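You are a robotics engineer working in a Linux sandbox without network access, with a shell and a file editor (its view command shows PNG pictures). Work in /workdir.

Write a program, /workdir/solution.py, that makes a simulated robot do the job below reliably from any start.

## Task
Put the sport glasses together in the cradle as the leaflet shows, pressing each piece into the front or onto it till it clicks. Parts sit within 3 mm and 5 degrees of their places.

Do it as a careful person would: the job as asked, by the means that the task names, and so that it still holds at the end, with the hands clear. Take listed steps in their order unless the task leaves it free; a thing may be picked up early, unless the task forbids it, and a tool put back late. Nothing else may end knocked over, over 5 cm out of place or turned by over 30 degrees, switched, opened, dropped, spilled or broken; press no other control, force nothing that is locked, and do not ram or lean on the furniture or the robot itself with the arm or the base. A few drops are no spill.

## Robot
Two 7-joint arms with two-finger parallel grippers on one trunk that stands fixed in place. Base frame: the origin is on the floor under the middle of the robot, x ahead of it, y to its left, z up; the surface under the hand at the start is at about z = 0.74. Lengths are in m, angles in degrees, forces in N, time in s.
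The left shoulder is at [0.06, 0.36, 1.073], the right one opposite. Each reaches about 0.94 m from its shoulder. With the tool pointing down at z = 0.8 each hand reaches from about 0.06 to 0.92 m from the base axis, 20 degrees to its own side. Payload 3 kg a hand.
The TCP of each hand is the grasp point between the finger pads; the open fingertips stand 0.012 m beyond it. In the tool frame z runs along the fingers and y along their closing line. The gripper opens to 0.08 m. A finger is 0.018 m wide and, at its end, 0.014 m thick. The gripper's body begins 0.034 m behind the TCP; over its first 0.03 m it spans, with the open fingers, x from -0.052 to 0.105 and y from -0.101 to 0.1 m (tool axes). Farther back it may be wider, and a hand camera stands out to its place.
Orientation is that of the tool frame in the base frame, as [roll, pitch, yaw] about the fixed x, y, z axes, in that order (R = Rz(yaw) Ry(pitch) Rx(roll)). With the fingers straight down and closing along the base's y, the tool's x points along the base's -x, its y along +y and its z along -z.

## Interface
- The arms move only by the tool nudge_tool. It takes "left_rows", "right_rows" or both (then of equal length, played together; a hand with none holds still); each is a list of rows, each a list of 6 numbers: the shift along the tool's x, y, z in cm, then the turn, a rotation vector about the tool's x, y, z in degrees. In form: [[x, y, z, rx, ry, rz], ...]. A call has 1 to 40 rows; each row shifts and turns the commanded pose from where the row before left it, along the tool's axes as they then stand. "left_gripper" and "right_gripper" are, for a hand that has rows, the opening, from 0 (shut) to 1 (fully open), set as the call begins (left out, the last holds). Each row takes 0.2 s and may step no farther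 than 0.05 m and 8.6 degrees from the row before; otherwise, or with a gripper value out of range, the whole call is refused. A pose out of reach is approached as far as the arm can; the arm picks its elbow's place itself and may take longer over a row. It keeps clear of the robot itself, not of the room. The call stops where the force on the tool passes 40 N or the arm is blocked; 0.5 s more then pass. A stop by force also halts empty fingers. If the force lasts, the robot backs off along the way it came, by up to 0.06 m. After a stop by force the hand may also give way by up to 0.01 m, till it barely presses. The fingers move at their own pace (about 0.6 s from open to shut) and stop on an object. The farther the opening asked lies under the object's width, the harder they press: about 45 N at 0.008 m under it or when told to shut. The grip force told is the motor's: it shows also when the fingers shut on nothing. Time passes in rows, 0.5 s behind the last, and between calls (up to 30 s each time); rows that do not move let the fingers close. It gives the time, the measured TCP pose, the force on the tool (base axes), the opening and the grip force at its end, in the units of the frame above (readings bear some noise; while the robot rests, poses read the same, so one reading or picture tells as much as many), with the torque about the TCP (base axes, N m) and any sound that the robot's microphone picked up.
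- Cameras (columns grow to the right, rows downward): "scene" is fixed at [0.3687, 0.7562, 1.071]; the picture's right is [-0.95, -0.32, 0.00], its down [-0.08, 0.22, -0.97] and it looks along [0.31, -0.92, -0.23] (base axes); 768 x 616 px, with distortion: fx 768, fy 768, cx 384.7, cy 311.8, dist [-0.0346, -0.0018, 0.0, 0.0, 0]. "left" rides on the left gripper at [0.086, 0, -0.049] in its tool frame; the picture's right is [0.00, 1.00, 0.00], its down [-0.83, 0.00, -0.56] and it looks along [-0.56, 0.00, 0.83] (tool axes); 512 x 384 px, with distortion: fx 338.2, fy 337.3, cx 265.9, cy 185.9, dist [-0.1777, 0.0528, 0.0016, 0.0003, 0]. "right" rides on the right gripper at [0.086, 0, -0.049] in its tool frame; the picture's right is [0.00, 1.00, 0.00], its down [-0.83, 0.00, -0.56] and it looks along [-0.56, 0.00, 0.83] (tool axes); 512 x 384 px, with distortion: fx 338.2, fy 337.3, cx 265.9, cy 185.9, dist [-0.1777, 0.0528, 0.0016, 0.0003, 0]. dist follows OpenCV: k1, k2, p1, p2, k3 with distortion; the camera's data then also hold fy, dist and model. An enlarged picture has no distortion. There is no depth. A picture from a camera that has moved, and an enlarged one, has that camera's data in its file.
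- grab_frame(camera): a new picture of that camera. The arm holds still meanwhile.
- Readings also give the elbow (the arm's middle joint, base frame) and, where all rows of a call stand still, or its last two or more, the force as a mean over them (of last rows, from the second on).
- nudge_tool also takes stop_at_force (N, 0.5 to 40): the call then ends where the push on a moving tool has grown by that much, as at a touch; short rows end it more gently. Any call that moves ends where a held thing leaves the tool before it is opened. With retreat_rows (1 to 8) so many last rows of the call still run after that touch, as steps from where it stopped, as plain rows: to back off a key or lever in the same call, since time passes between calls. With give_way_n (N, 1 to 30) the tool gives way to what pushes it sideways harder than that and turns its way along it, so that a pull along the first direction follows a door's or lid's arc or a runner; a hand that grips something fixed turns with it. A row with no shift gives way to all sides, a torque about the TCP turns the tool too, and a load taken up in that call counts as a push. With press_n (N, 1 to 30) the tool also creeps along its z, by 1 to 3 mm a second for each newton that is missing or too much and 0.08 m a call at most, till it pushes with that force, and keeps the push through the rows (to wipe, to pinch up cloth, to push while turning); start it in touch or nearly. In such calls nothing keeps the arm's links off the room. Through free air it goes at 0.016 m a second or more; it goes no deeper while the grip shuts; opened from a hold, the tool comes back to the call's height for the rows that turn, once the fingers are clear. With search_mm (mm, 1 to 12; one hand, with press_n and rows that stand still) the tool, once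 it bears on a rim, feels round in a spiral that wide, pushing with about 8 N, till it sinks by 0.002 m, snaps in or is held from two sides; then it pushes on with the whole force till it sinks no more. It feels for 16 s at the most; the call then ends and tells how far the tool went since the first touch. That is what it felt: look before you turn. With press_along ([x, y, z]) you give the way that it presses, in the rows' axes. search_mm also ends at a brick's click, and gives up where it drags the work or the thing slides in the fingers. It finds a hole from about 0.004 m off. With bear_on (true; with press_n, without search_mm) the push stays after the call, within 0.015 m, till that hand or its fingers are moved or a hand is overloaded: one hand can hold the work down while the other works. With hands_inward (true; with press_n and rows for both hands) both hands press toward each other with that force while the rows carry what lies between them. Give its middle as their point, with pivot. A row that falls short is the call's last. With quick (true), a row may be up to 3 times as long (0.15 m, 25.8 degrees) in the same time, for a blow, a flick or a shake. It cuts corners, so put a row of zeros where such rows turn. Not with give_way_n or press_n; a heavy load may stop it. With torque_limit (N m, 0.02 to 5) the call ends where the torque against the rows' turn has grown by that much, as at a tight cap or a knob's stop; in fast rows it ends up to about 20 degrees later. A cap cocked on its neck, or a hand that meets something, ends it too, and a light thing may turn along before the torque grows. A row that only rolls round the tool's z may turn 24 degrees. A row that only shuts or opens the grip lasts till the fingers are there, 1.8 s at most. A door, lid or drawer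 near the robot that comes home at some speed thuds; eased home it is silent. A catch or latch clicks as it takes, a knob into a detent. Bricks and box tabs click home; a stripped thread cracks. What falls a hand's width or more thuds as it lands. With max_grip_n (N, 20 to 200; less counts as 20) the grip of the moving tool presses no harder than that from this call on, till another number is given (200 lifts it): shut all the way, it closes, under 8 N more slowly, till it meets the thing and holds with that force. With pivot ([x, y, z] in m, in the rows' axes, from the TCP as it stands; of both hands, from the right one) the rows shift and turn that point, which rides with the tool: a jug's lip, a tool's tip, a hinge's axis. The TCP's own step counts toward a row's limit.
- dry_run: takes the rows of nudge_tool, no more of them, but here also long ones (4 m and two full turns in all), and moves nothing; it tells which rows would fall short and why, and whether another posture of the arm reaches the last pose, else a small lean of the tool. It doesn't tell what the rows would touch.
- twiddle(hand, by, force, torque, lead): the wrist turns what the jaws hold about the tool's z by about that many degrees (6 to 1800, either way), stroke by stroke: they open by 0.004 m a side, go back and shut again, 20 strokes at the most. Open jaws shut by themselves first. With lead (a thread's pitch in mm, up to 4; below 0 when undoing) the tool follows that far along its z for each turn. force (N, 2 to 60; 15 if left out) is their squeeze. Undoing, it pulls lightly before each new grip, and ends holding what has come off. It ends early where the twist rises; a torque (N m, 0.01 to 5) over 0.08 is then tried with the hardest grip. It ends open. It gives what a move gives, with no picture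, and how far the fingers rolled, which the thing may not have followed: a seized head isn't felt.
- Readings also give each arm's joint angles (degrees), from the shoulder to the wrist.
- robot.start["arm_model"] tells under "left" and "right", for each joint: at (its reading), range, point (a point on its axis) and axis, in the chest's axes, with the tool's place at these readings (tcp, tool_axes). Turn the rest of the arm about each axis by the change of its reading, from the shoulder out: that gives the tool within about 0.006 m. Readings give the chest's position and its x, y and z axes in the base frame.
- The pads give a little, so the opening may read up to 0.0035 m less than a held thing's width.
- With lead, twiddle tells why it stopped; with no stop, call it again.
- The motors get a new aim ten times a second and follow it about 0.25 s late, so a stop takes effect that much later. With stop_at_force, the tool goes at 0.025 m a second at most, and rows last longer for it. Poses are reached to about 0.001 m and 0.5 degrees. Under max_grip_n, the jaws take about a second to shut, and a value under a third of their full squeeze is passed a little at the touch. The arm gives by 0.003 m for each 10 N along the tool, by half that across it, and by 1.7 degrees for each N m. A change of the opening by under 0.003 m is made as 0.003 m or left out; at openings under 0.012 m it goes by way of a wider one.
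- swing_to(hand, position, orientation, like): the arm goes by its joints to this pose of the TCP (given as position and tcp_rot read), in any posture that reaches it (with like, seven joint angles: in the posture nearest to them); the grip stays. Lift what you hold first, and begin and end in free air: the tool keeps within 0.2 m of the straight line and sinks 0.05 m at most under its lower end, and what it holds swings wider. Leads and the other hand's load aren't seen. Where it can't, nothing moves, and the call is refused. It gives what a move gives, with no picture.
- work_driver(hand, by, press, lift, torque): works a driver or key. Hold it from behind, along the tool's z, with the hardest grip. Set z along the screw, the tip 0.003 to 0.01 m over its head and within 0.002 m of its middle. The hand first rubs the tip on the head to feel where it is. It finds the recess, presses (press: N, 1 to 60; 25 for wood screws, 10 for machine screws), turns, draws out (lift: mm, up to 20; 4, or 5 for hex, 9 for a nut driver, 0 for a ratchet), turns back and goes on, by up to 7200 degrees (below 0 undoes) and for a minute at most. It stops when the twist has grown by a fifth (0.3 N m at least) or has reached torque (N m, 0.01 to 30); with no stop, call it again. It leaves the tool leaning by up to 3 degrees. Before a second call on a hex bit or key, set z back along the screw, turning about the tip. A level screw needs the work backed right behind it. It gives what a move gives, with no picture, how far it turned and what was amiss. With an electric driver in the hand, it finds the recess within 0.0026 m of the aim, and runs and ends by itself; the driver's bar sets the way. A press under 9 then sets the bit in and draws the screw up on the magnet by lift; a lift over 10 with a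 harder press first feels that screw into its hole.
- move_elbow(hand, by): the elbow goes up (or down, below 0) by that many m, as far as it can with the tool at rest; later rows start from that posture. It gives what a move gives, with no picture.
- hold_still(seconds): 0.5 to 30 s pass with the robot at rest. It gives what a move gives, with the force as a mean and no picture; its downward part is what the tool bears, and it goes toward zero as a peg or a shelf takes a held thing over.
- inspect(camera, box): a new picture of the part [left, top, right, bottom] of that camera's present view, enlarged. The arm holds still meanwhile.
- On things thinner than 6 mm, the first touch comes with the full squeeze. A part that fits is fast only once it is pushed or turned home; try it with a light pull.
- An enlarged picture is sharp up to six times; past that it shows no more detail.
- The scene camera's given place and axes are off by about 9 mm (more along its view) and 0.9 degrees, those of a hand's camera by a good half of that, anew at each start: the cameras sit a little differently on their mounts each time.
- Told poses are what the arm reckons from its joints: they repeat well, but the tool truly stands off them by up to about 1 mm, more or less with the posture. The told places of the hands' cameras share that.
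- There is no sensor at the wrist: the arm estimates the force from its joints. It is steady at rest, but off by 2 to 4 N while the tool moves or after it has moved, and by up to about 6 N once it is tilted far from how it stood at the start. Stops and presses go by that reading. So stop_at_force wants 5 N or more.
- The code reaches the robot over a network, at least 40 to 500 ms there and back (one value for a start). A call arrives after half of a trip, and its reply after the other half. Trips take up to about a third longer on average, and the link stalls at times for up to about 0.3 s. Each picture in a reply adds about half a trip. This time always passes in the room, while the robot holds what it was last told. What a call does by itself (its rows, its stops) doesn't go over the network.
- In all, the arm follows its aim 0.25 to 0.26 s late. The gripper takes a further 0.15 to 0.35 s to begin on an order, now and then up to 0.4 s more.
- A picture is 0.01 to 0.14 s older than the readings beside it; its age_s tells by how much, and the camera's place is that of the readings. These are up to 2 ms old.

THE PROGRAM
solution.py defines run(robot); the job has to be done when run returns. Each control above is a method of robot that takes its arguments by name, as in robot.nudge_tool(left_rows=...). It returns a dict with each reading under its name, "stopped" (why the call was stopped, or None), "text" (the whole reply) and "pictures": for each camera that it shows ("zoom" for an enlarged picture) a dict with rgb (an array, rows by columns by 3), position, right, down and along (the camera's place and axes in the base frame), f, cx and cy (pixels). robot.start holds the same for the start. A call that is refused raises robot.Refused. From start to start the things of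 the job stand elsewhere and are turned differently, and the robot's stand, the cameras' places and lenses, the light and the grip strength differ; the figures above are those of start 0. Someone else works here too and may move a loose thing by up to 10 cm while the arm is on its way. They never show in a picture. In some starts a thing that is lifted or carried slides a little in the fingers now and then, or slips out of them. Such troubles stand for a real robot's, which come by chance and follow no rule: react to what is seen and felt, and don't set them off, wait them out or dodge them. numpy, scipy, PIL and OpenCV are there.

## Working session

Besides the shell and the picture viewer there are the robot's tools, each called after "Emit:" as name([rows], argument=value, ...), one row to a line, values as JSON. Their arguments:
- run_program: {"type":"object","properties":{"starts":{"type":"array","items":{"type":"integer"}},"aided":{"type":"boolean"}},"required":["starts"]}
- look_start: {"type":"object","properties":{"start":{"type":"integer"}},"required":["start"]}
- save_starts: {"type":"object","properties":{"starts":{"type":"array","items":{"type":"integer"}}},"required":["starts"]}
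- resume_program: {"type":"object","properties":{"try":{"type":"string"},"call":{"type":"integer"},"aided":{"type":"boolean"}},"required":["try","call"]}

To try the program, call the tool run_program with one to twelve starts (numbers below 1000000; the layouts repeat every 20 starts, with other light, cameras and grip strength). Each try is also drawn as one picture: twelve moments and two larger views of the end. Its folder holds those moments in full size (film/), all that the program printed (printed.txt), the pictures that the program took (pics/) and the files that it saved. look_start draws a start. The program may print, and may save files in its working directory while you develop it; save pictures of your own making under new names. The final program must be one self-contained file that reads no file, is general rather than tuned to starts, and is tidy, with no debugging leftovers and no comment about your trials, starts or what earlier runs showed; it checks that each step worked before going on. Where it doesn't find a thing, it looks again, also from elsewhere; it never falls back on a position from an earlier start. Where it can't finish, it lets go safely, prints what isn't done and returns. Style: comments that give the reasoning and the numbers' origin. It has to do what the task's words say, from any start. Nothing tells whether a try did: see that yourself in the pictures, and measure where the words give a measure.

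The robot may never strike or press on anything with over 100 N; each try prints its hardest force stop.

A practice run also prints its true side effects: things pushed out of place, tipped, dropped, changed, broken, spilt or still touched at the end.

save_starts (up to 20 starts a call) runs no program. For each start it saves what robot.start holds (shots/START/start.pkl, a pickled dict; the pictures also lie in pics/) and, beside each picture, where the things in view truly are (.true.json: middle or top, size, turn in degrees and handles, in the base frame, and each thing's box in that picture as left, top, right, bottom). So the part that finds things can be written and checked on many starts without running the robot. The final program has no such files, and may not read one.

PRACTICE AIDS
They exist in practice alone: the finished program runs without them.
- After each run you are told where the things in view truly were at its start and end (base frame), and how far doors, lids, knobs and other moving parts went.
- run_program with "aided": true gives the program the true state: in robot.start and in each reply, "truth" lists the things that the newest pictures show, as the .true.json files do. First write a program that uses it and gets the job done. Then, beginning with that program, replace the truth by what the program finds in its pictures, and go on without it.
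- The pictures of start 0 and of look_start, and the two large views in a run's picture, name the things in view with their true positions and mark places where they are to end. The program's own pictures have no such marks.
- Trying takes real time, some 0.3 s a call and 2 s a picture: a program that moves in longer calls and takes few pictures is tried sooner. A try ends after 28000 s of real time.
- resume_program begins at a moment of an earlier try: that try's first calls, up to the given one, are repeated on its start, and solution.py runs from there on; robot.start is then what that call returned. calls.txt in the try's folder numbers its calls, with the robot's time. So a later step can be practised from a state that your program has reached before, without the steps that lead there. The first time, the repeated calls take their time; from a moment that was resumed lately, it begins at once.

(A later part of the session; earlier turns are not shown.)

```bash
cd /workdir && sed -n 869,1140p runs/033_start216/log.txt | grep -v "^fit\|^  fit" | cut -c1-200 | head -150; cat dev/t_slide.py
```

```text
> handle side shield #662
PLAN #662 side shield l [142.  16.  34.   0. -10.   0.] -> [-70.  -1.  48.  -0. -10.   0.] G [ 0.   0.5 32. ] w 2.9 14.9 True dry 1 2.0s
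> pick side shield #663
   #665 t=1177 l move 17 to [142.5   15.98  88.58   0.   -10.     0.  ] err [ 0.7 -0.  -0.2] F [-1.3  1.5 -0.2] w 14.5 0.2  
> check side shield #665
   pic p0666 left check
   fit check ['p0666'] [142.5  15.5   2.2   0.    0.    0. ] by [ 0.07 -1.47  0.    1.25 -0.22  0.  ] share 0.78
   fit check ['p0666'] [142.5  15.5   2.2   0.    0.    0. ] by [ 0.01 -1.51  0.    1.12 -0.17  0.  ] share 0.75
   fit check ['p0666'] [142.5  15.5   2.2   0.    0.    0. ] by [ 0.07 -1.47  0.    1.24 -0.23  0.  ] share 0.78
   fit check ['p0666'] [147.5  15.5   2.2   0.    0.    0. ] by [-0.94 -0.21  0.    0.    0.16  0.  ] share 0.16
   fit check ['p0666'] [145.    19.83   2.2    0.     0.     0.  ] by [-2.87 -1.58  0.    0.04  0.15  0.  ] share 0.52
   fit check ['p0666'] [140.    19.83   2.2    0.     0.     0.  ] by [ 1.14  1.61  0.   -0.02  1.16  0.  ] share 0.43
   fit check ['p0666'] [137.5  15.5   2.2   0.    0.    0. ] by [-0.44 -0.07  0.   -0.01  0.08  0.  ] share 0.05
   fit check ['p0666'] [140.    11.17   2.2    0.     0.     0.  ] by [2.04 2.61 0.   0.63 0.47 0.  ] share 0.69
   fit check ['p0666'] [145.    11.17   2.2    0.     0.     0.  ] by [-2.41  2.81  0.    1.12 -0.26  0.  ] share 0.78
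< check True [142.57  14.03   2.2    1.24  -0.23   0.  ] TRUE-est [ 0.3  1.  -0.3] tilt 0 yaw -0
   #667 t=1179 l move 5 to [142.31  13.62  67.58  -0.   -11.24   0.23] err [ 0.2 -0.3  0.1] F [1.2 0.9 1.1] w 14.5 0.1  
   #668 t=1181 l move 6 to [142.21  13.83  55.51  -0.05 -11.21   0.38] err [0.6 0.2 0.1] F [1.3 1.3 1.7] w 14.5 0.1  
   #669 t=1183 l move 6 to [141.99  13.44  47.53  -0.03 -11.22   0.31] err [-0.3  0.5 -0.7] F [ 0.5 -0.2  0.6] w 14.5 0.2  
   #670 t=1185 l touch 5 to [142.7   13.18  44.1   -0.01 -11.24   0.25] err [0.1 0.4 0.8] F [0.9 0.5 0.4] w 14.5 0.0 {'stop_at_force': 5.0} 
   #671 t=1187 l jaws 4 to [142.7   13.18  44.1   -0.01 -11.24   0.25] err [-0.   0.3  0.7] F [0.5 0.5 0.4] w 2.2 29.9 {'max_grip_n': 200} 
   #672 t=1188 l jaws 1 to [142.7   13.18  44.1   -0.01 -11.24   0.25] err [-0.1  0.3  0.7] F [0.5 0.3 0.3] w 2.2 30.1  
   #673 t=1191 l touch 10 to [142.7   13.18  64.1   -0.01 -11.24   0.25] err [ 0.1  0.3 -0. ] F [-0.   0.3 -1.7] w 2.2 30.1 {'stop_at_force': 10.0} 
   #674 t=1192 l move 4 to [142.7   13.18  89.1   -0.01 -11.24   0.25] err [ 0.2 -0.   0.5] F [ 0.4  1.6 -1.6] w 2.2 30.2  
< pick True [142.57  14.03   2.2    1.24  -0.23   0.  ] 
SLID side shield 9.4
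> insert side shield #674
> check_hold side shield #674
   #676 t=1196 l move 13 to [ -70.49 -155.81   96.65   -0.3   -10.      0.  ] err [ 0.4 -1.  -0.4] F [ 0.2  0.7 -0.2] w 2.2 29.7  
   pic p0677 left check_hold
   fit check_hold ['p0677'] [ -70.14 -157.1    63.08    0.18    0.08   -0.12] by [-0.51 -1.92  0.37 -1.69  0.71  3.44] share 0.77
   fit check_hold ['p0677'] [ -70.14 -157.1    63.08    0.18    0.08   -0.12] by [-0.51 -2.03  0.3  -1.62  0.69  3.45] share 0.77
   fit check_hold ['p0677'] [ -70.14 -157.1    63.08    0.18    0.08   -0.12] by [-0.28 -4.9  -2.78 -3.09  0.36  3.92] share 0.93
   fit check_hold ['p0677'] [ -70.14 -157.1    63.08    0.18    0.08   -0.12] by [-0.16 -5.72 -4.62 -3.39  0.24  3.96] share 0.85
   fit check_hold ['p0677'] [ -70.14 -157.1    63.08    0.18    0.08   -0.12] by [-0.78 -0.04 -0.62  0.    0.55  0.29] share 0.57
   fit check_hold ['p0677'] [ -70.14 -157.1    63.08    0.18    0.08   -0.12] by [-0.78 -0.04 -0.62  0.    0.56  0.29] share 0.63
   fit check_hold ['p0677'] [ -70.14 -157.1    63.08    0.18    0.08   -0.12] by [-0.79 -0.05 -0.74  0.    0.56  0.29] share 0.58
   fit check_hold ['p0677'] [ -70.14 -157.1    63.08    0.18    0.08   -0.12] by [-0.73 -0.01 -0.13  0.    0.53  0.3 ] share 0.54
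   fit check_hold ['p0677'] [ -70.15 -157.09   60.08    0.18    0.08   -0.12] by [-0.85 -0.01 -0.08 -0.    0.64  0.25] share 0.49
   fit check_hold ['p0677'] [ -70.15 -157.09   60.08    0.18    0.08   -0.12] by [-0.85 -0.01 -0.08 -0.    0.63  0.26] share 0.49
   fit check_hold ['p0677'] [ -70.15 -157.08   57.08    0.18    0.08   -0.12] by [-0.97 -0.08 -0.65 -0.02  0.7   0.16] share 0.66
   fit check_hold ['p0677'] [ -70.15 -157.08   57.08    0.18    0.08   -0.12] by [-0.97 -0.08 -0.66 -0.02  0.69  0.16] share 0.67
   fit check_hold ['p0677'] [ -70.15 -157.07   54.08    0.18    0.08   -0.12] by [-1.05 -0.06 -0.17 -0.04  0.8   0.12] share 0.57
   fit check_hold ['p0677'] [ -70.15 -157.07   54.08    0.18    0.08   -0.12] by [-1.06 -0.06 -0.15 -0.04  0.81  0.11] share 0.57
   fit check_hold ['p0677'] [ -70.16 -157.06   51.08    0.18    0.08   -0.12] by [-1.06 -0.02 -0.05 -0.01  0.84  0.1 ] share 0.40
   fit check_hold ['p0677'] [ -70.16 -157.06   51.08    0.18    0.08   -0.12] by [-1.06 -0.02 -0.04 -0.01  0.84  0.1 ] share 0.39
   fit check_hold ['p0677'] [ -70.14 -157.1    63.08    0.18    0.08   -0.12] by [-0.77  0.03  0.    0.05  1.    0.12] share 0.52
   fit check_hold ['p0677'] [ -70.14 -157.1    63.08    0.18    0.08   -0.12] by [-0.77  0.09  0.    0.19  1.01  0.11] share 0.52
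   fit check_hold ['p0677'] [ -70.14 -157.1    63.08    0.18    0.08   -0.12] by [-0.75  0.14 -0.    0.3   0.99  0.11] share 0.52
   fit check_hold ['p0677'] [ -70.14 -157.1    63.08    0.18    0.08   -0.12] by [-0.76  0.14 -0.    0.3   1.01  0.11] share 0.51
< check_hold [ 0.12 -1.23  1.  ] [142.57  14.03   2.2    1.24  -0.23   0.  ] TRUE-est [ 0.3  5.  -7.2] tilt 1 yaw -0
   #679 t=1200 l move 10 to [-70.13   1.97  99.65  -4.22 -13.1    0.26] err [-0.3 -0.4 -0.7] F [ 1.7  0.8 -0.4] w 2.2 29.1  
> check front #679
   pic p0680 left check
   fit check ['p0680'] [ 0.04  4.14 14.    0.    0.   -0.3 ] by [ 0.72 -0.03  0.    0.    0.    0.21] share 0.97
< check True [ 0.76  4.11 14.    0.    0.   -0.09] TRUE-est [ 0.3  0.2 -0.5] tilt 0 yaw -0
> feel_in side shield #680
SEAT [-69.41   1.68  54.65  -4.01 -13.1    0.26]
   #681 t=1202 l move 5 to [-69.41   1.68  76.65  -4.01 -13.1    0.26] err [ 0.  -0.3  0.2] F [ 0.9 -0.6  0.8] w 2.2 29.5  
   #682 t=1204 l move 6 to [-69.42   1.92  70.47  -3.92 -12.96   0.21] err [ 0.1 -0.5  0.5] F [0.8 1.5 0.6] w 2.2 29.9  
   #683 t=1206 l move 6 to [-69.52   1.93  67.26  -3.96 -13.03   0.23] err [ 0.2 -0.2  2.7] F [-0.4  0.3  4.3] w 2.2 30.3  
   #684 t=1208 l move 7 to [-69.59   1.71  63.    -3.99 -13.08   0.25] err [0.6 0.2 6.9] F [-1.2 -0.6 12.9] w 2.2 30.1  
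   #685 t=1210 l touch 26 to [-69.93   1.38  44.17  -3.93 -13.13   0.24] err [ 1.3  0.6 25.6] F [0.6 0.9 2.1] w 2.2 30.2 {'stop_at_force': 8.0} {'stopped': 'stopped in row 6 (left hand): the force on 
   #686 t=1211 l move 3 to [-69.34   1.84  74.78  -3.93 -13.13   0.24] err [ 0.2 -0.6 -0.8] F [ 0.6  1.1 -0.4] w 2.2 29.8  
   #687 t=1213 l move 5 to [-68.57  -7.11  83.76  -4.01 -13.1    0.26] err [-0.5 -0.   0.2] F [-0.1  0.8 -1.3] w 2.2 30.1  
   #688 t=1215 l move 6 to [-68.32  -7.09  77.66  -3.92 -13.17   0.28] err [-0.2 -0.2  0.2] F [0.3 0.7 0.6] w 2.2 29.5  
   #689 t=1217 l move 6 to [-68.37  -6.88  74.62  -4.01 -13.1    0.26] err [ 0.2  0.3 -0.1] F [ 0.3 -0.4 -0. ] w 2.2 30.2  
   #690 t=1219 l move 5 to [-68.65  -7.26  72.29  -4.08 -13.07   0.25] err [-0.3 -0.1  0.1] F [0.4 0.5 0.4] w 2.2 30.5  
   #691 t=1221 l touch 20 to [-68.42  -7.15  56.71  -4.05 -13.11   0.28] err [ 0.  -0.1 13.3] F [1.2 1.2 1.3] w 2.2 30.2 {'stop_at_force': 8.0} {'stopped': 'stopped in row 9 (left hand): the force on 
> rub_in side shield #691
   #692 t=1225 l rub_in 15 to [-68.67  -7.25  65.47  -4.05 -13.11   0.28] err [0.8 1.2 4.1] F [-0.1 -0.4  7.2] w 2.2 30.2  
   #693 t=1229 l rub_in 15 to [-68.67  -7.25  65.06  -4.05 -13.11   0.28] err [0.4 1.3 4.4] F [-0.4  1.2  8.2] w 2.2 29.8  
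   #694 t=1232 l rub_in 15 to [-68.67  -7.25  64.96  -4.05 -13.11   0.28] err [0.5 0.7 4.5] F [-0.4 -0.9  8.3] w 2.2 30.0  
   #695 t=1236 l rub_in 15 to [-68.67  -7.25  64.96  -4.05 -13.11   0.28] err [-0.2  1.4  4.3] F [1.4 0.8 7.6] w 2.2 30.4  
   #696 t=1240 l rub_in 15 to [-68.67  -7.25  64.77  -4.05 -13.11   0.28] err [-0.3  0.   4.5] F [-1.4 -1.4  9.3] w 2.2 30.1  
   #697 t=1244 l rub_in 15 to [-68.67  -7.25  64.77  -4.05 -13.11   0.28] err [0.5 1.2 4.1] F [0.4 1.5 6. ] w 2.2 30.3  
   #698 t=1248 l rub_in 15 to [-68.67  -7.25  64.36  -4.05 -13.11   0.28] err [-0.9  1.3  4.3] F [-1.7  0.4  7. ] w 2.2 30.0  
   #699 t=1251 l rub_in 15 to [-68.67  -7.25  64.17  -4.05 -13.11   0.28] err [ 0.2 -0.4  4. ] F [-0.6 -2.7  8.7] w 2.2 29.8  
< rub_in None [142.57  14.03   2.2    1.24  -0.23   0.  ] 
> push side shield #699
   #700 t=1252 l push 1 to [-68.67  -7.25  68.17  -4.05 -13.11   0.28] err [ 0.  -0.4  0. ] F [0.3 0.2 2. ] w 2.2 30.5  
   #701 t=1256 l touch 24 to [-68.67  -7.25  49.26  -4.05 -13.11   0.28] err [ 0.   1.  18.4] F [0.2 1.5 0.4] w 2.2 30.1 {'stop_at_force': 16.0} {'stopped': 'stopped in row 15 (left hand): the force o
   #702 t=1257 l push 1 to [-68.67  -7.25  67.67  -4.05 -13.11   0.28] err [-0.1  1.   0. ] F [-0.1  1.7  0.3] w 2.2 30.2  
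   #703 t=1262 l touch 30 to [-68.67  -7.25  43.76  -4.05 -13.11   0.28] err [-0.3  3.8 21.9] F [-0.2  0.6  0.9] w 2.2 29.9 {'stop_at_force': 27.0} {'stopped': 'stopped in row 24 (left hand): the forc
   #704 t=1263 l push 1 to [-68.67  -7.25  65.66  -4.05 -13.11   0.28] err [-0.1  4.1 -0. ] F [ 0.   1.2 -0.3] w 2.2 30.3  
   #705 t=1270 l touch 32 to [-68.67  -7.25  40.76  -4.05 -13.11   0.28] err [ 0.5 13.2 17.1] F [-0.7 12.6 29. ] w 2.5 29.7 {'stop_at_force': 33.0} 
< push False [142.57  14.03   2.2    1.24  -0.23   0.  ] 
< feel_in False [142.57  14.03   2.2    1.24  -0.23   0.  ] 
<! insert Trouble('the side shield did not click')
> recover side shield #705
   #706 t=1272 l recover 3 to [-68.67  -7.25  40.76  -4.05 -13.11   0.28] err [ 0.8 13.  16.5] F [-0.3 12.  28. ] w 2.5 29.8  
   #707 t=1273 l recover 4 to [-68.67  -7.25  75.76  -4.05 -13.11   0.28] err [ 0.1  3.7 -2.1] F [ 1.3  1.5 -2.2] w 2.5 30.0  
< recover None [142.57  14.03   2.2    1.24  -0.23   0.  ] 
> insert side shield #707
> check_hold side shield #707
   #709 t=1276 l move 11 to [ -69.75 -155.78   96.65   -0.09  -10.      0.  ] err [ 0.3  3.2 -5. ] F [ 0.6  0.4 -0.4] w 2.5 30.0  
   pic p0710 left check_hold
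   fit check_hold ['p0710'] [ -69.28 -152.45   58.47    0.88   -0.32    0.01] by [-0.86 -5.62  2.48 -9.21  0.91 -1.47] share 0.61
   fit check_hold ['p0710'] [ -69.28 -152.45   58.47    0.88   -0.32    0.01] by [-0.99 -3.73  2.54 -4.62  1.06 -1.74] share 0.47
   fit check_hold ['p0710'] [ -69.28 -152.45   58.47    0.88   -0.32    0.01] by [-1.2  -9.06 -1.84 -6.1   1.15  2.1 ] share 0.60
   fit check_hold ['p0710'] [ -69.28 -152.45   58.47    0.88   -0.32    0.01] by [-1.2  -9.06 -1.89 -6.14  1.16  2.06] share 0.59
   fit check_hold ['p0710'] [ -69.32 -152.54   64.47    0.88   -0.32    0.01] by [-0.59 -0.07 -0.98 -0.02  0.36  0.02] share 0.60
   fit check_hold ['p0710'] [ -69.32 -152.54   64.47    0.88   -0.32    0.01] by [-0.59 -0.07 -0.99 -0.02  0.36  0.02] share 0.60
   fit check_hold ['p0710'] [ -69.3  -152.49   61.47    0.88   -0.32    0.01] by [-0.45 -0.    0.04 -0.    0.48  0.05] share 0.56
   fit check_hold ['p0710'] [ -69.3  -152.49   61.47    0.88   -0.32    0.01] by [-0.47 -0.01 -0.03 -0.    0.5   0.04] share 0.60
   fit check_hold ['p0710'] [ -69.28 -152.45   58.47    0.88   -0.32    0.01] by [-0.61 -0.02 -0.12 -0.01  0.57  0.08] share 0.46
   fit check_hold ['p0710'] [ -69.28 -152.45   58.47    0.88   -0.32    0.01] by [-0.56  0.04  0.86 -0.    0.61  0.04] share 0.48
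   fit check_hold ['p0710'] [ -69.28 -152.45   58.47    0.88   -0.32    0.01] by [-0.53  0.04  0.96 -0.    0.59  0.04] share 0.51
   fit check_hold ['p0710'] [ -69.28 -152.45   58.47    0.88   -0.32    0.01] by [-0.57  0.04  0.86 -0.    0.64  0.03] share 0.48
   fit check_hold ['p0710'] [ -69.27 -152.4    55.47    0.88   -0.32    0.01] by [-0.79 -0.02 -0.07 -0.01  0.77  0.04] share 0.43
   fit check_hold ['p0710'] [ -69.27 -152.4    55.47    0.88   -0.32    0.01] by [-1.28 -0.01  0.35 -0.    1.29 -0.2 ] share 0.26
   fit check_hold ['p0710'] [ -69.25 -152.36   52.47    0.88   -0.32    0.01] by [-1.16 -0.12 -1.18 -0.05  1.19 -0.  ] share 0.54
   fit check_hold ['p0710'] [ -69.25 -152.36   52.47    0.88   -0.32    0.01] by [-1.7  -0.01  0.33 -0.    1.65 -0.05] share 0.17
   fit check_hold ['p0710'] [ -69.23 -152.31   49.47    0.88   -0.32    0.01] by [-1.11 -0.03 -0.12 -0.01  1.12  0.04] share 0.64
   fit check_hold ['p0710'] [ -69.23 -152.31   49.47    0.88   -0.32    0.01] by [-1.11 -0.02 -0.09 -0.01  1.13  0.03] share 0.63
   fit check_hold ['p0710'] [ -69.22 -152.26   46.47    0.88   -0.32    0.01] by [-1.24  0.01  0.33 -0.    1.21  0.02] share 0.50
   fit check_hold ['p0710'] [ -69.22 -152.26   46.47    0.88   -0.32    0.01] by [-1.25  0.    0.25 -0.    1.22  0.02] share 0.50
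   fit check_hold ['p0710'] [ -69.28 -152.45   58.47    0.88   -0.32    0.01] by [-0.52 -0.41  0.02 -0.87  0.7   0.06] share 0.48
   fit check_hold ['p0710'] [ -69.28 -152.45   58.47    0.88   -0.32    0.01] by [-0.52 -0.41  0.02 -0.87  0.7   0.06] share 0.48
   fit check_hold ['p0710'] [ -69.28 -152.45   58.47    0.88   -0.32    0.01] by [-0.52 -0.42  0.02 -0.89  0.71  0.06] share 0.48
   fit check_hold ['p0710'] [ -69.28 -152.45   58.47    0.88   -0.32    0.01] by [-0.52 -0.43  0.02 -0.9   0.72  0.06] share 0.48
< check_hold [ 0.12 -1.39  1.  ] [142.57  14.03   2.2    1.24  -0.23   0.  ] TRUE-est [ 1.  -7.   0.7] tilt 40 yaw -0
   #712 t=1280 l move 10 to [-69.65  -1.36  96.63  -0.14 -10.89   0.71] err [-0.3  0.5  0.5] F [0.3 1.1 0.6] w 2.5 29.9  
> check front #712
   pic p0713 left check
   fit check ['p0713'] [ 0.76  4.11 14.    0.    0.   -0.09] by [ 0.18 -0.96  0.    0.    0.    3.07] share 0.33
   fit check ['p0713'] [ 0.76  4.11 14.    0.    0.   -0.09] by [ 0.98 -3.45  0.    0.    0.    6.71] share 0.63
   fit check ['p0713'] [ 0.76  4.11 14.    0.    0.   -0.09] by [ 0.29 -1.05  0.    0.    0.    3.25] share 0.34
   fit check ['p0713'] [ 5.76  4.11 14.    0.    0.   -0.09] by [-2.24 -3.21  0.    0.    0.    6.22] share 0.41
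   fit check ['p0713'] [ 3.26  8.44 14.    0.    0.   -0.09] by [-1.84 -4.27  0.    0.    0.    1.3 ] share 0.29
   fit check ['p0713'] [-1.74  8.44 14.    0.    0.   -0.09] by [ 2.68 -5.2   0.    0.    0.    3.  ] share 0.33
   fit check ['p0713'] [-4.24  4.11 14.    0.    0.   -0.09] by [ 5.12 -0.94  0.    0.    0.    2.99] share 0.33
   fit check ['p0713'] [-1.74 -0.22 14.    0.    0.   -0.09] by [3.46 0.87 0.   0.   0.   6.7 ] share 0.63
   fit check ['p0713'] [ 3.26 -0.22 14.    0.    0.   -0.09] by [-1.51  0.87  0.    0.    0.    6.7 ] share 0.63
< check True [ 1.73  0.67 14.    0.    0.    6.63] TRUE-est [ 0.7 -1.3  2.5] tilt 2 yaw 6
> feel_in side shield #713
SEAT [-67.55 -13.    51.63   6.57 -10.89   0.71]
   #714 t=1283 l move 5 to [-67.55 -13.    73.63   6.57 -10.89   0.71] err [0.3 0.1 0.8] F [ 0.5 -0.5 -0.3] w 2.5 30.1  
   #715 t=1285 l move 6 to [-67.76 -13.03  67.08   6.58 -10.95   0.78] err [0.4 0.5 0.1] F [-0.1 -0.   1.2] w 2.5 30.2  
   #716 t=1287 l move 5 to [-67.8  -13.3   64.57   6.58 -10.91   0.74] err [ 0.4  0.  -0.1] F [0.1 1.  1.4] w 2.5 30.0  
   #717 t=1288 l move 5 to [-67.81 -12.97  62.22   6.57 -10.89   0.71] err [ 0.  -0.3  0.2] F [0.8 1.2 1. ] w 2.5 30.0  
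   #718 t=1292 l touch 20 to [-67.5  -12.69  46.51   6.57 -10.87   0.69] err [-0.5  1.1  8.4] F [-0.3 -0.2  1.8] w 2.5 30.2 {'stop_at_force': 8.0} {'stopped': 'stopped in row 16 (left hand): the force
> push side shield #718
   #719 t=1293 l push 1 to [-67.67 -12.87  54.87   6.57 -10.87   0.69] err [-0.4  1.3  0. ] F [-0.3 -0.2  1.6] w 2.5 30.1  
   #720 t=1296 l touch 20 to [-67.67 -12.87  39.13   6.57 -10.87   0.69] err [-0.6  1.4 15.6] F [-0.8 -0.2  1.1] w 2.5 30.2 {'stop_at_force': 16.0} {'stopped': 'stopped in row 11 (left hand): the forc
   #721 t=1297 l push 1 to [-67.67 -12.87  54.77   6.57 -10.87   0.69] err [-0.3  0.5 -0.3] F [-1.1  1.5  1.9] w 2.5 29.8  
   #722 t=1304 l touch 27 to [-67.67 -12.87  33.63   6.57 -10.87   0.69] err [-0.8  7.4 13.5] F [-3.9  5.  24.4] w 2.5 30.6 {'stop_at_force': 27.0} 
   #723 t=1305 l push 1 to [-67.67 -12.87  47.16   6.57 -10.87   0.69] err [-0.5  1.4 -1.3] F [0.8 1.5 1.3] w 2.5 29.8  
   #724 t=1310 l touch 21 to [-67.67 -12.87  30.63   6.57 -10.87   0.69] err [ 0.5  4.4 14.7] F [-3.8 -8.1 29.9] w 2.5 29.8 {'stop_at_force': 33.0} 
< push False [142.57  14.03   2.2    1.24  -0.23   0.  ] 


_rng=np.random.default_rng(int(time.time()*1000)%100000)
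_pick0=Job.pick
def _pick(self,piece,plan):
    s={'side shield':_rng.uniform(4,10),'temple':_rng.uniform(3,8),'front':_rng.uniform(2,4)}.get(piece.name,0)
    ok=_pick0(self,piece,plan._replace(grip=shift(z=s)@plan.grip))
    if ok and piece.hole and plan.goal[2,3]>18 and abs(plan.goal[1,3])<50: s=_rng.uniform(3,8) if piece.post else _rng.uniform(2,4)
    if ok and s: self.hold=self.first_hold=self.hold@shift(z=s); log('SLID %s %.1f'%(piece.name,s))
    return ok
Job.pick=_pick
```

```bash
cd /workdir && cat dev/bench.py
```

```text
# ---------------------------------------------------------------- getting about

HOVER = 45.0        # the height over a grip or a place from which the hand looks and comes down
LEVEL = np.array([(turn(z=yaw) @ face)[:3, :3] for yaw in range(0, 360, 4)
                  for face in (turn(), turn(x=90), turn(x=180), turn(x=-90), turn(y=90), turn(y=-90))])
ASKEW = Rotation.from_quat(np.random.default_rng(0).normal(size=(8000, 4))).as_matrix()


def levelled(T):
    """The nearest attitude with one axis upright."""
    axis = T[:3, np.argmax(np.abs(T[2, :3]))]
    hinge = np.cross(axis * np.sign(axis[2]), (0, 0, 1))
    return turn(*unit(hinge) * np.degrees(np.arcsin(np.linalg.norm(hinge)))) @ pose_of((0, 0, 0), T)


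class Bench:
    """What is known of the workplace, and the moves and looks in it. One arm works at a time."""

    def __init__(self, robot):
        readings = dict(robot.start)
        self.arms = [Arm(robot, side, readings) for side in ("left", "right")]
        self.cradle, self.pieces = the_kit()
        self.leaflet = shift(0, 165, TABLE)     # its foot; till it is measured, right behind the board
        self.held, self.hold = None, None       # the piece in the hand, and its pose in the tool's frame
        self.first_hold, self.misses = None, 0  # that pose as it was gripped, and how often it has missed its seat
        self.overview = []

    def set_up(self):
        left, right = self.arms
        right.move(self.parking(right))
        left.rebase(locate_kit(left))
        calibrate(left)
        right.rebase(inv(right.kit) @ left.kit)
        self.use(right)
        calibrate(right)
        self.survey(0)
        foot = Outline([rectangle(-200, 170, 0, 100, 0)], warmth, 0.03, only=lambda p: p[:, 1] < 1)
        view = self.arm.picture()
        found = [fit([view], [foot], shift(0, v, TABLE), (0, 30, 0, 0, 0, 8), 35) for v in (190, 230)]
        leaflet, share, _ = max(found, key=lambda f: f[1])
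        if share > 0.5:
            self.leaflet = leaflet

    @staticmethod
    def parking(arm):
        return pose_of((-400 * arm.sign, -250, 450), attitude())

    def known(self, but=None):
        return [piece for piece in (self.cradle, *self.pieces)
                if piece.lies is not None and piece is not but and piece is not self.held]

    def room(self, but=None):
        """All that a hand has to keep clear of, but for the other hand."""
        leaflet = self.leaflet @ turn(x=-30) @ box(-260, 240, -5, 40, 0, 310)
        return np.array([*GROUND, *FIXTURES, leaflet, *(b for p in self.known(but) for b in p.pose() @ p.bulk)])

    def load(self):
        return self.hold @ self.held.bulk if self.held else ()

    def route(self, arm, goal, opening):
        """The lowest free way to a pose: up, across and down."""
        other = self.arms[arm is self.arms[0]]
        room = [*self.room(), *other.boxes(self.parking(other), 80)]
        load = self.load()

        def air(A, B):
            return clearance([b for T in [A] + arm.line(A, B, 10, 4) for b in arm.boxes(T, opening, load)], room)[0]

        ways = [[raised(T, max(height - T[2, 3], 0)) for T in (arm.aim, goal)]
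                for height in (0, 70, 110, 170, 230, 300)]
        # Those that pass near the wrist's flip come last.
        for up, over in sorted(ways, key=lambda way: -min(19, *(arm.wrist(T)[2] for T in arm.line(*way)))):
            if air(over, goal) >= 0 and air(up, over) > 8 and arm.reaches(up, over, goal, alone=arm is not self.arm):
                return up, over, goal
        return None

    def park(self):
        """Take the hand away. High up there, a wound-up arm has room to swing back."""
        arm, parking = self.arm, self.parking(self.arm)
        way = self.route(arm, parking, arm.width())
        if way:
            with suppress(OutOfReach):
                arm.move(*way)
        there = gap(arm.aim, parking)[0] < 30
        if not there:
            arm.play(arm.line(arm.aim, raised(arm.aim, max(380 - arm.aim[2, 3], 0))))
        if (arm.wound_up(45) or not way or not there) and not arm.swing(parking):
            farther = shift(y=200) @ parking
            if there and arm.reaches(farther):
                arm.move(farther)
                arm.swing(farther)
                arm.move(parking)
        if gap(arm.aim, parking)[0] > 30:
            raise Trouble("the %s arm can't make room" % arm.side)

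    def use(self, arm):
        if arm is not self.arm:
            self.park()
            self.arm = arm

    def unwind(self):
        if self.arm.wound_up():
            self.park()

    def go(self, arm, goal, opening=None):
        self.use(arm)
        width = arm.width() if opening is None else opening
        way = self.route(arm, goal, width)
        if way is None:
            self.park()
            way = self.route(arm, goal, width)
        if way is None:
            raise Trouble("the %s arm finds no way" % arm.side)
        if opening is not None and abs(opening - arm.width()) > 3:
            arm.move(way[0])
            arm.play([arm.aim] * 3, opening)
        arm.move(*way)

    def recover(self, trouble):
        """After any trouble: note whether the hand is empty, and get it clear."""
        print("Trying again:", trouble)
        arm, piece = self.arm, self.held
        arm.play([arm.aim] * 3)
        if piece and arm.width() < 0.8:
            x, y, _ = apply(arm.pose() @ self.hold, piece.middle)
            on_cradle = clearance([box(x - 1, x + 1, y - 1, y + 1, 0, 2)], self.cradle.lies @ self.cradle.bulk)[0] < 0
            piece.fell, self.held = np.array([x, y, 10 + SLAB * on_cradle]), None
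        if clearance(arm.boxes(raised(arm.aim, -10), arm.width(), self.load()), self.room())[0] < 8:
            arm.play(arm.line(arm.aim, raised(arm.aim, 35), 10))
        self.unwind()

    def attempt(self, step, *arguments):
        """What a step gives, or None if it ran into trouble."""
        try:
            return step(*arguments)
        except Trouble as trouble:
            return self.recover(trouble)

    # -- looking

    def without_others(self, view, piece):
        """A view with other things of the piece's colour ruled out, and for a loose piece the floor and the leaflet."""
        view = copy.copy(view)
        ground = view.on_level(np.indices(view.hidden.shape[::-1]).T, TABLE)
        behind = apply(inv(self.leaflet), ground)
        off_table = (ground[..., 0] < -295) | (ground[..., 1] < -225) | (behind[..., 1] > -3) & (behind[..., 0] < 205)
        view.hidden = view.hidden | (off_table & (not piece.fast))
        for other in self.known(piece):
            alike = other.colour is piece.colour and other.sure
            if alike or other.fast and other.mate is piece and other.let_go < 0:
                for solid in other.solids:
                    view.hide(apply(other.pose(), solid), (1 + 2 * alike) * view.scale(other.pose()[:3, 3]).clip(1, 10))
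        for solid in self.held.solids if self.held else ():
            view.hide(apply(view.tool @ self.hold, solid), 8)
        return view

    def survey(self, turn_no):
        """Take pictures of all the table, from another place at each turn."""
        aside, yaw = ((40, 0), (-120, 0), (200, 0), (0, 25), (80, -25))[turn_no]
        arm = self.arms[aside > 0] if abs(aside) > 100 and not self.held else self.arm
        self.overview = []
        for aim, row in ((-70, -115), (60, 105)):
            self.go(arm, arm.viewpoint((aside, aim, 0), 500, yaw, 10), None if self.held else 80)
            self.overview += [arm.picture(rectangle(u - 130, u + 130, row - 120, row + 120, 0))
                              for u in (-180, 50, 280) if abs(u - aside) < 350]

    def sightings(self, piece):
        """Places where the overview shows about as much of the piece's colour as it has, the likeliest first."""
        found = []
        for view in self.overview:
            scale = view.scale(view.on_level(np.array(view.hidden.shape[::-1]) / 2, 0))
            for patch in blobs(self.without_others(view, piece), piece.colour, 3.2 * scale):
                place = view.on_level(patch.mean(0), 2)
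                area = cv2.contourArea(cv2.convexHull(patch)) / view.scale(place) ** 2
                odd = abs(np.log((area + 1) / np.prod(np.sort(piece.size)[1:])))
                if odd < 1.3 and place[0] < 480 and place[1] < 260:
                    found.append((odd, place))
        places = []
        for _, place in sorted(found, key=lambda f: f[0]):
            if all(np.linalg.norm(place - other) > 20 for other in places):
                places.append(place)
        return places[:4]

    def look(self, piece, place, earlier=(), axis=None):
        """An enlarged picture of a place with nothing in the way, from another side than the earlier
        ones, and along an axis if one is given."""
        self.unwind()
        radius = np.linalg.norm(piece.size) / 2
        room = self.room(piece)
        options = []
        arms = [self.arm] if self.held else self.arms
        distances = [d for d in (160, 230, 320) if d > 2.6 * radius]
        for arm, yaw, tilt, distance in itertools.product(arms, range(0, 360, 30), (-18, 0, 20), distances):
            T = arm.viewpoint(place, distance, yaw, tilt)
            camera = T @ arm.mount
            cost = arm.strain(T) + distance / 60 + abs(tilt + 10) / 40 + 1.5 * (arm is not self.arm)
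            if cost < np.inf and clearance(arm.boxes(T, arm.width(), self.load()), room)[0] > 8:
                ray = camera @ box(-1, 1, -1, 1, 30, distance - 6)
                cost += 8 * np.mean(clearance([ray], room, AROUND * radius * 0.7, 1) < 0)
                cost += sum(12 * max(camera[:3, 2] @ view.pose[:3, 2] - 0.6, 0) for view in earlier)
                cost += 0 if axis is None else 25 * max(0.65 - abs(camera[:3, 2] @ axis), 0)
                options.append((cost, arm, T))
        for _, arm, T in sorted(options, key=lambda option: option[0])[:20]:
            if self.route(arm, T, arm.width()):
                self.go(arm, T)
                return arm.picture(place + block(-1, 1, -1, 1, -0.3, 0.3) * (radius + 4))
        raise Trouble("the %s can't be looked at" % piece.name)

    def measure(self, piece, place):
        """Find out whether and how a piece lies at a place."""
        views, patches, axis = [], [], None
        for _ in range(5):
            view = self.without_others(self.look(piece, place, views, axis), piece)
            scale, pixel = view.scale(place), tuple(view.project(place))
            near = [patch for patch in blobs(view, piece.colour, 2 * scale)
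                    if cv2.pointPolygonTest(cv2.convexHull(patch), pixel, True) > -8 * scale]
            if not near:
                return False
            views.append(view)
            patches.append(max(near, key=cv2.contourArea))
            if len(views) < 3:
                continue
            found = []
            for attitudes, count, tilt, doubt in ((LEVEL, 8, piece.wobble, 0), (ASKEW, 12, 10, 0.08)):
                for guess in guesses(views[-3:], patches[-3:], piece.corners, attitudes, count):
                    T, share, _ = fit(views[-3:], piece.outlines, guess, (2, 2, 2, tilt, tilt, 10), 3)
                    found.append((share - doubt, T))        # two more freedoms fit a little better anyway
            share, T = max(found, key=lambda f: f[0])
            if share < 0.35:
                return False
            place, axis = apply(T, piece.middle), T[:3, 2] if piece.hole else None
            if piece.hole:
                T = hole_down(piece, T, views)
            if share > 0.6 and T is not None:
                piece.lies, piece.sure = T, True
                return True
        return False

    def find(self, piece):
        """Look for a piece where it was last and where it may have fallen, then all over the table."""
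        if piece.lies is not None:
            last = apply(piece.lies, piece.middle)
            if piece.in_slot() and self.check(piece, self.look(piece, last)):
                return
            if any(self.attempt(self.measure, piece, place) for place in (last, piece.fell) if place is not None):
                return
            self.overview = []
        for turn_no in range(-1, 5):
            if turn_no >= 0:
                self.attempt(self.survey, turn_no)
            if any(self.attempt(self.measure, piece, place) for place in self.sightings(piece)):
                return
        raise Lost("the %s was not found" % piece.name)

    def find_cradle(self, *contents):
        """The cradle is loose: find it anew, and what lies in it."""
        for turn_no in range(5):
            self.survey(turn_no)
            self.cradle.lies = spot_cradle(self.arm.picture(), GREY_ON_WOOD)[0]
            view = self.look(self.cradle, self.cradle.lies[:3, 3])
            if self.check(self.cradle, view):
                for piece in contents:
                    piece.lies = piece.home()
                if all(self.check(piece, view) for piece in contents):
                    return
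        raise Lost("the %s was not found" % ("front" if self.cradle.sure else "cradle"))

    def check(self, piece, view=None):
        """Measure anew, from where the hand is, a piece that should lie about where it was."""
        if view is None:
            view = self.arm.picture(apply(piece.lies, piece.corners), 14)
        view = self.without_others(view, piece)
        # A piece in a slot can lean but not turn.
        spread = (3, 3, 0, piece.wobble, piece.wobble, 0) if piece.in_slot() else (3, 3, 0, 0, 0, 4)
        found = []
        for aside, reach in ((AROUND[0], 2), (AROUND[0], 9), *((5 * way, 4) for way in AROUND)):
            found.append(fit([view], piece.outlines, shift(*aside) @ piece.lies, spread, reach))
            if found[-1][1] > 0.85:
                break
        T, share, _ = max(found, key=lambda f: f[1])
        piece.sure = share > 0.45
        if piece.sure:
            piece.lies = T
        return piece.sure


def hole_down(piece, T, views):
    """Of the two poses with the same outline, the one with the hole at the foot, or None if the views
    don't tell. A hole's walls may be lit or dark, but they differ by over a third of the face's
    brightness; a plain face differs by under a sixth, once its even shading is taken off."""
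    grid = np.array([(x, y, 1) for x, y in itertools.product(np.linspace(-0.5, 0.5, 21), repeat=2)])
    upside_down = 0.0
    for view in views:
        facing = unit(view.pose[:3, 3] - T[:3, 3]) @ T[:3, 2]
        face = fit([view], piece.outlines, T, (1, 1, 0, 0, 0, 0), 2)[0]
        pixels = view.project(apply(face, grid * (*np.add(piece.hole, 1.4), np.sign(facing) * piece.size[2] / 2)))
        if abs(facing) > 0.4 and view.shows(pixels).all():
            grey = sample(cv2.GaussianBlur(view.rgb.mean(-1), (0, 0), 0.15 * view.scale(T[:3, 3])), pixels)
            rest = grey - grid @ np.linalg.lstsq(grid, grey, rcond=None)[0]
            upside_down += facing * (min(np.ptp(np.percentile(rest, (3, 97))) / np.percentile(grey, 90), 0.5) - 0.25)
    if abs(upside_down) < (0.08 if len(views) < 5 else 0.01):
        return None
    return T @ turn(x=180) if upside_down > 0 else T
```

```bash
cd /workdir/dev && cat show.py hold_replay.py && OMP_NUM_THREADS=1 python3 show.py 1 2 33_216:677 33_216:710 && cat kit.py
```

```text
# show.py scale cols run:n ... : pictures with the best fitted model (run like 18_2)
from off import *
cr,P=the_kit(); P=P+[cr]; ims=[]
for a in sys.argv[3:]:
    if ':' in a: r,a=a.split(':'); r='/workdir/runs/%03d_start%s'%(int(r.split('_')[0]),r.split('_')[1]); F=pickle.load(open(r+'/fits.pkl','rb'))
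    v=load(r,int(a)); C=[f for f in F if v.name==f[0][-1] and f[2] is not None]
    if C: f=max(C,key=lambda f:f[4]); ims.append(draw(v,P[f[2]].outlines,f[3],sc=float(sys.argv[1])))
    else: ims.append(draw(v,sc=float(sys.argv[1])))
mont(ims,int(sys.argv[2]))
# replays logged check_hold pictures through the present code, also with a false belief (piece thought s mm higher)
from off import *
import re
P=the_kit()[1]; out={}
runs=sorted(glob.glob('/workdir/runs/022_*')+glob.glob('/workdir/runs/032_*')+['/workdir/runs/020_start0','/workdir/runs/020_start4'])[int(sys.argv[1])::2]
class A: pass
for r in runs:
    F=pickle.load(open(r+'/fits.pkl','rb')); L=open(r+'/log.txt').read().split('\n')
    for i,l in enumerate(L):
        if not(l.startswith('> check_hold') and L[i-2].startswith('< pick')): continue
        m=next(re.search(r"\['p(\d+)'\] \[(.*?)\]",x) for x in L[i:i+30] if 'fit check_hold' in x); v=load(r,int(m.group(1))); T=small(np.array(m.group(2).split(),float))
        C=[f for f in F if f[0][-1]==v.name]; p=P[C[0][2]]; old=max(enumerate(C),key=lambda e:e[1][4]-.2*(e[0]>3)-.01*gap(T,e[1][3])[0])[1][3]
        for s in (0,4,7.5) if p.name[0] in 'ste' else (0,3.5) if p.name[0] in 'nbf' else (0,):
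            J=Job.__new__(Job); J.arm=A(); J.arm.pose=lambda:v.tool; J.arm.picture=lambda*a:v; J.arm.mount=inv(v.tool)@v.pose; J.go=J.check_grip=lambda*a:None
            J.held=p; J.misses=0; J.hold=inv(v.tool)@raised(T,s); J.check_hold(v.tool); d=(v.tool@J.hold-old)[:3,3]
            out.setdefault((p.name,s),[]).append(np.linalg.norm(d))
            if s==0 and np.linalg.norm(d)>.5: print(r[14:],v.name,p.name,'new',(v.tool@J.hold-T)[:3,3].round(1),'old',(old-T)[:3,3].round(1))
pickle.dump(out,open('/tmp/hr%s.pkl'%sys.argv[1],'wb'))


# ---------------------------------------------------------------- finding the kit

# Measured in pictures and by touch: the board's edges about the cradle's middle, the heights of the table and of
# the white slab on the cradle, and the outlines of the cradle's grey plate and of that slab.
BOARD = (-265, 265, -195, 145)
TABLE, SLAB = -9.0, 14.0
CRADLE = [Outline([rectangle(-94.7, 94.7, -44.7, 44.7, 12)], coolness, 0.03, weight=0.1),
          Outline([rectangle(-85, 85, -35, 39, SLAB)], brightness, 0.05)]
GREY_ON_WOOD = [((-95, 95, -45, 45), 0, 6), ((-95, 95, -45, 45), 25, -3)]
WOOD_ON_BLUE = [(BOARD, 20, 1), (BOARD, 0, -2), (BOARD, -20, 1)]


def from_above(view, x, y, z):
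    """The view redrawn on the level z over the grid x by y, and where it shows anything."""
    grid = np.stack([*np.meshgrid(x, y), np.full((len(y), len(x)), float(z))], -1)
    pixels = view.project(grid)
    return sample(view.rgb, pixels), view.shows(pixels)


def spot_cradle(view, sketch):
    """Match a colour sketch to a view. It is a sum of rectangles, each with a rim and a coolness."""
    cell = 3.0
    grid = np.arange(-600, 600, cell)
    rgb, shown = from_above(view, grid, grid, 6)
    seen = np.clip(coolness(rgb), -0.15, 0.05)
    seen = np.where(shown, seen - seen[shown].mean(), 0).astype(np.float32)
    near = np.arange(-360, 360.1, cell)
    best = (-np.inf, None)
    for yaw in np.arange(-30, 30.1, 1.5):
        x, y = np.moveaxis(np.stack(np.meshgrid(near, near), -1) @ turn(z=yaw)[:2, :2], -1, 0)
        drawn = sum(cool * ((x > x0 - rim) & (x < x1 + rim) & (y > y0 - rim) & (y < y1 + rim))
                    for (x0, x1, y0, y1), rim, cool in sketch)
        _, score, _, at = cv2.minMaxLoc(cv2.matchTemplate(seen, drawn.astype(np.float32), cv2.TM_CCORR))
        if score > best[0]:
            best = score, shift(grid[at[0]] + 360, grid[at[1]] + 360) @ turn(z=yaw)
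    return fit([view], CRADLE[:1], best[1], (10, 10, 0.01, 0.01, 0.01, 3), 12)[:2]


def locate_kit(arm):
    """Find the board from high up, trying several places."""
    for x, y in ((-80, -170), (-200, -120), (60, -120), (-80, -260), (-80, -30)):
        with suppress(OutOfReach):
            arm.move(pose_of((x, y, 320), attitude()), opening=80)
        kit, share = spot_cradle(arm.picture(), GREY_ON_WOOD + WOOD_ON_BLUE)
        if share > 0.6:
            return kit
    raise Trouble("the cradle was not found")


def calibrate(arm):
    """Look at the cradle from several sides: only the true mount of the camera makes the views agree.
    They tell little of its height, so that is felt."""
    ahead = arm.facing((0, 0))
    views = []
    for yaw, tilt, distance in ((0, -20, 230), (45, -8, 230), (10, 12, 220), (-45, -8, 230), (-90, 0, 230),
                                (-65, -20, 260), (25, -20, 260)):
        with suppress(OutOfReach):      # a view from as far as the arm gets serves as well
            arm.move(arm.viewpoint((0, 0, SLAB), distance, ahead + arm.sign * yaw, tilt), opening=80)
        views.append(arm.picture(block(-95, 95, -45, 45, 0, SLAB), 12))
        if len(views) >= 5:
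            kit, share, mount = fit(views, CRADLE[:1], np.eye(4), (15, 15, 8, 0.1, 0.1, 2), 16,
                                    mount=arm.mount, mount_spread=(8, 8, 8, 1, 1, 1))
            if share > 0.6:
                break
    else:
        raise Trouble("the %s camera could not be calibrated" % arm.side)
    kit, _, mount = fit(views, CRADLE, kit, (3, 3, 3, 0.1, 0.1, 1), 2, mount=mount, mount_spread=(3, 3, 3, 1, 1, 1))

    on_slab = kit @ pose_of((-40 * arm.sign, 0, SLAB + TIP), attitude())
    arm.move(raised(on_slab, 60), opening=0)
    for _ in range(3):
        arm.move(raised(on_slab, 8), step=20)
        arm.touch(raised(on_slab, -9))
        rise = arm.pose()[2, 3] - on_slab[2, 3]
        if abs(rise) < 4:
            break
    else:
        raise Trouble("the cradle was not felt where it was seen")
    kit, _, arm.mount = fit(views, CRADLE, raised(kit, rise), (1, 1, 0, 0.1, 0.1, 1), 2,
                            mount=raised(mount, -rise), mount_spread=(1, 1, 1, 1, 1, 1))
    # Last, make it agree with the fingers: their pads stand out black against the slab, 16.7 by 15.5 mm.
    arm.move(raised(on_slab, 10))
    pads = block(FINGER, FINGER, -8.35, 8.35, -5.6, 9.9)
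    view = arm.picture(apply(arm.pose(), pads))
    view.hidden[:] = 0
    outline = Outline([pads], darkness, 0.1, only=lambda p: p[:, 2] > -4)
    tool, share, _ = fit([view], [outline], view.tool, (1, 1, 0, 0, 0, 0), 2.5)
    if share > 0.5:
        arm.mount = inv(tool) @ view.pose
    arm.move(raised(on_slab, 180), opening=80)
    slab = apply(kit, [rectangle(-x, x, 0, 22, SLAB) for x in range(5, 60, 5)])
    white = np.median([sample(view.rgb, view.project(slab, view.tool @ arm.mount)) for view in views], (0, 1, 2))
    arm.white = white / white.mean()
    arm.rebase(kit)
```

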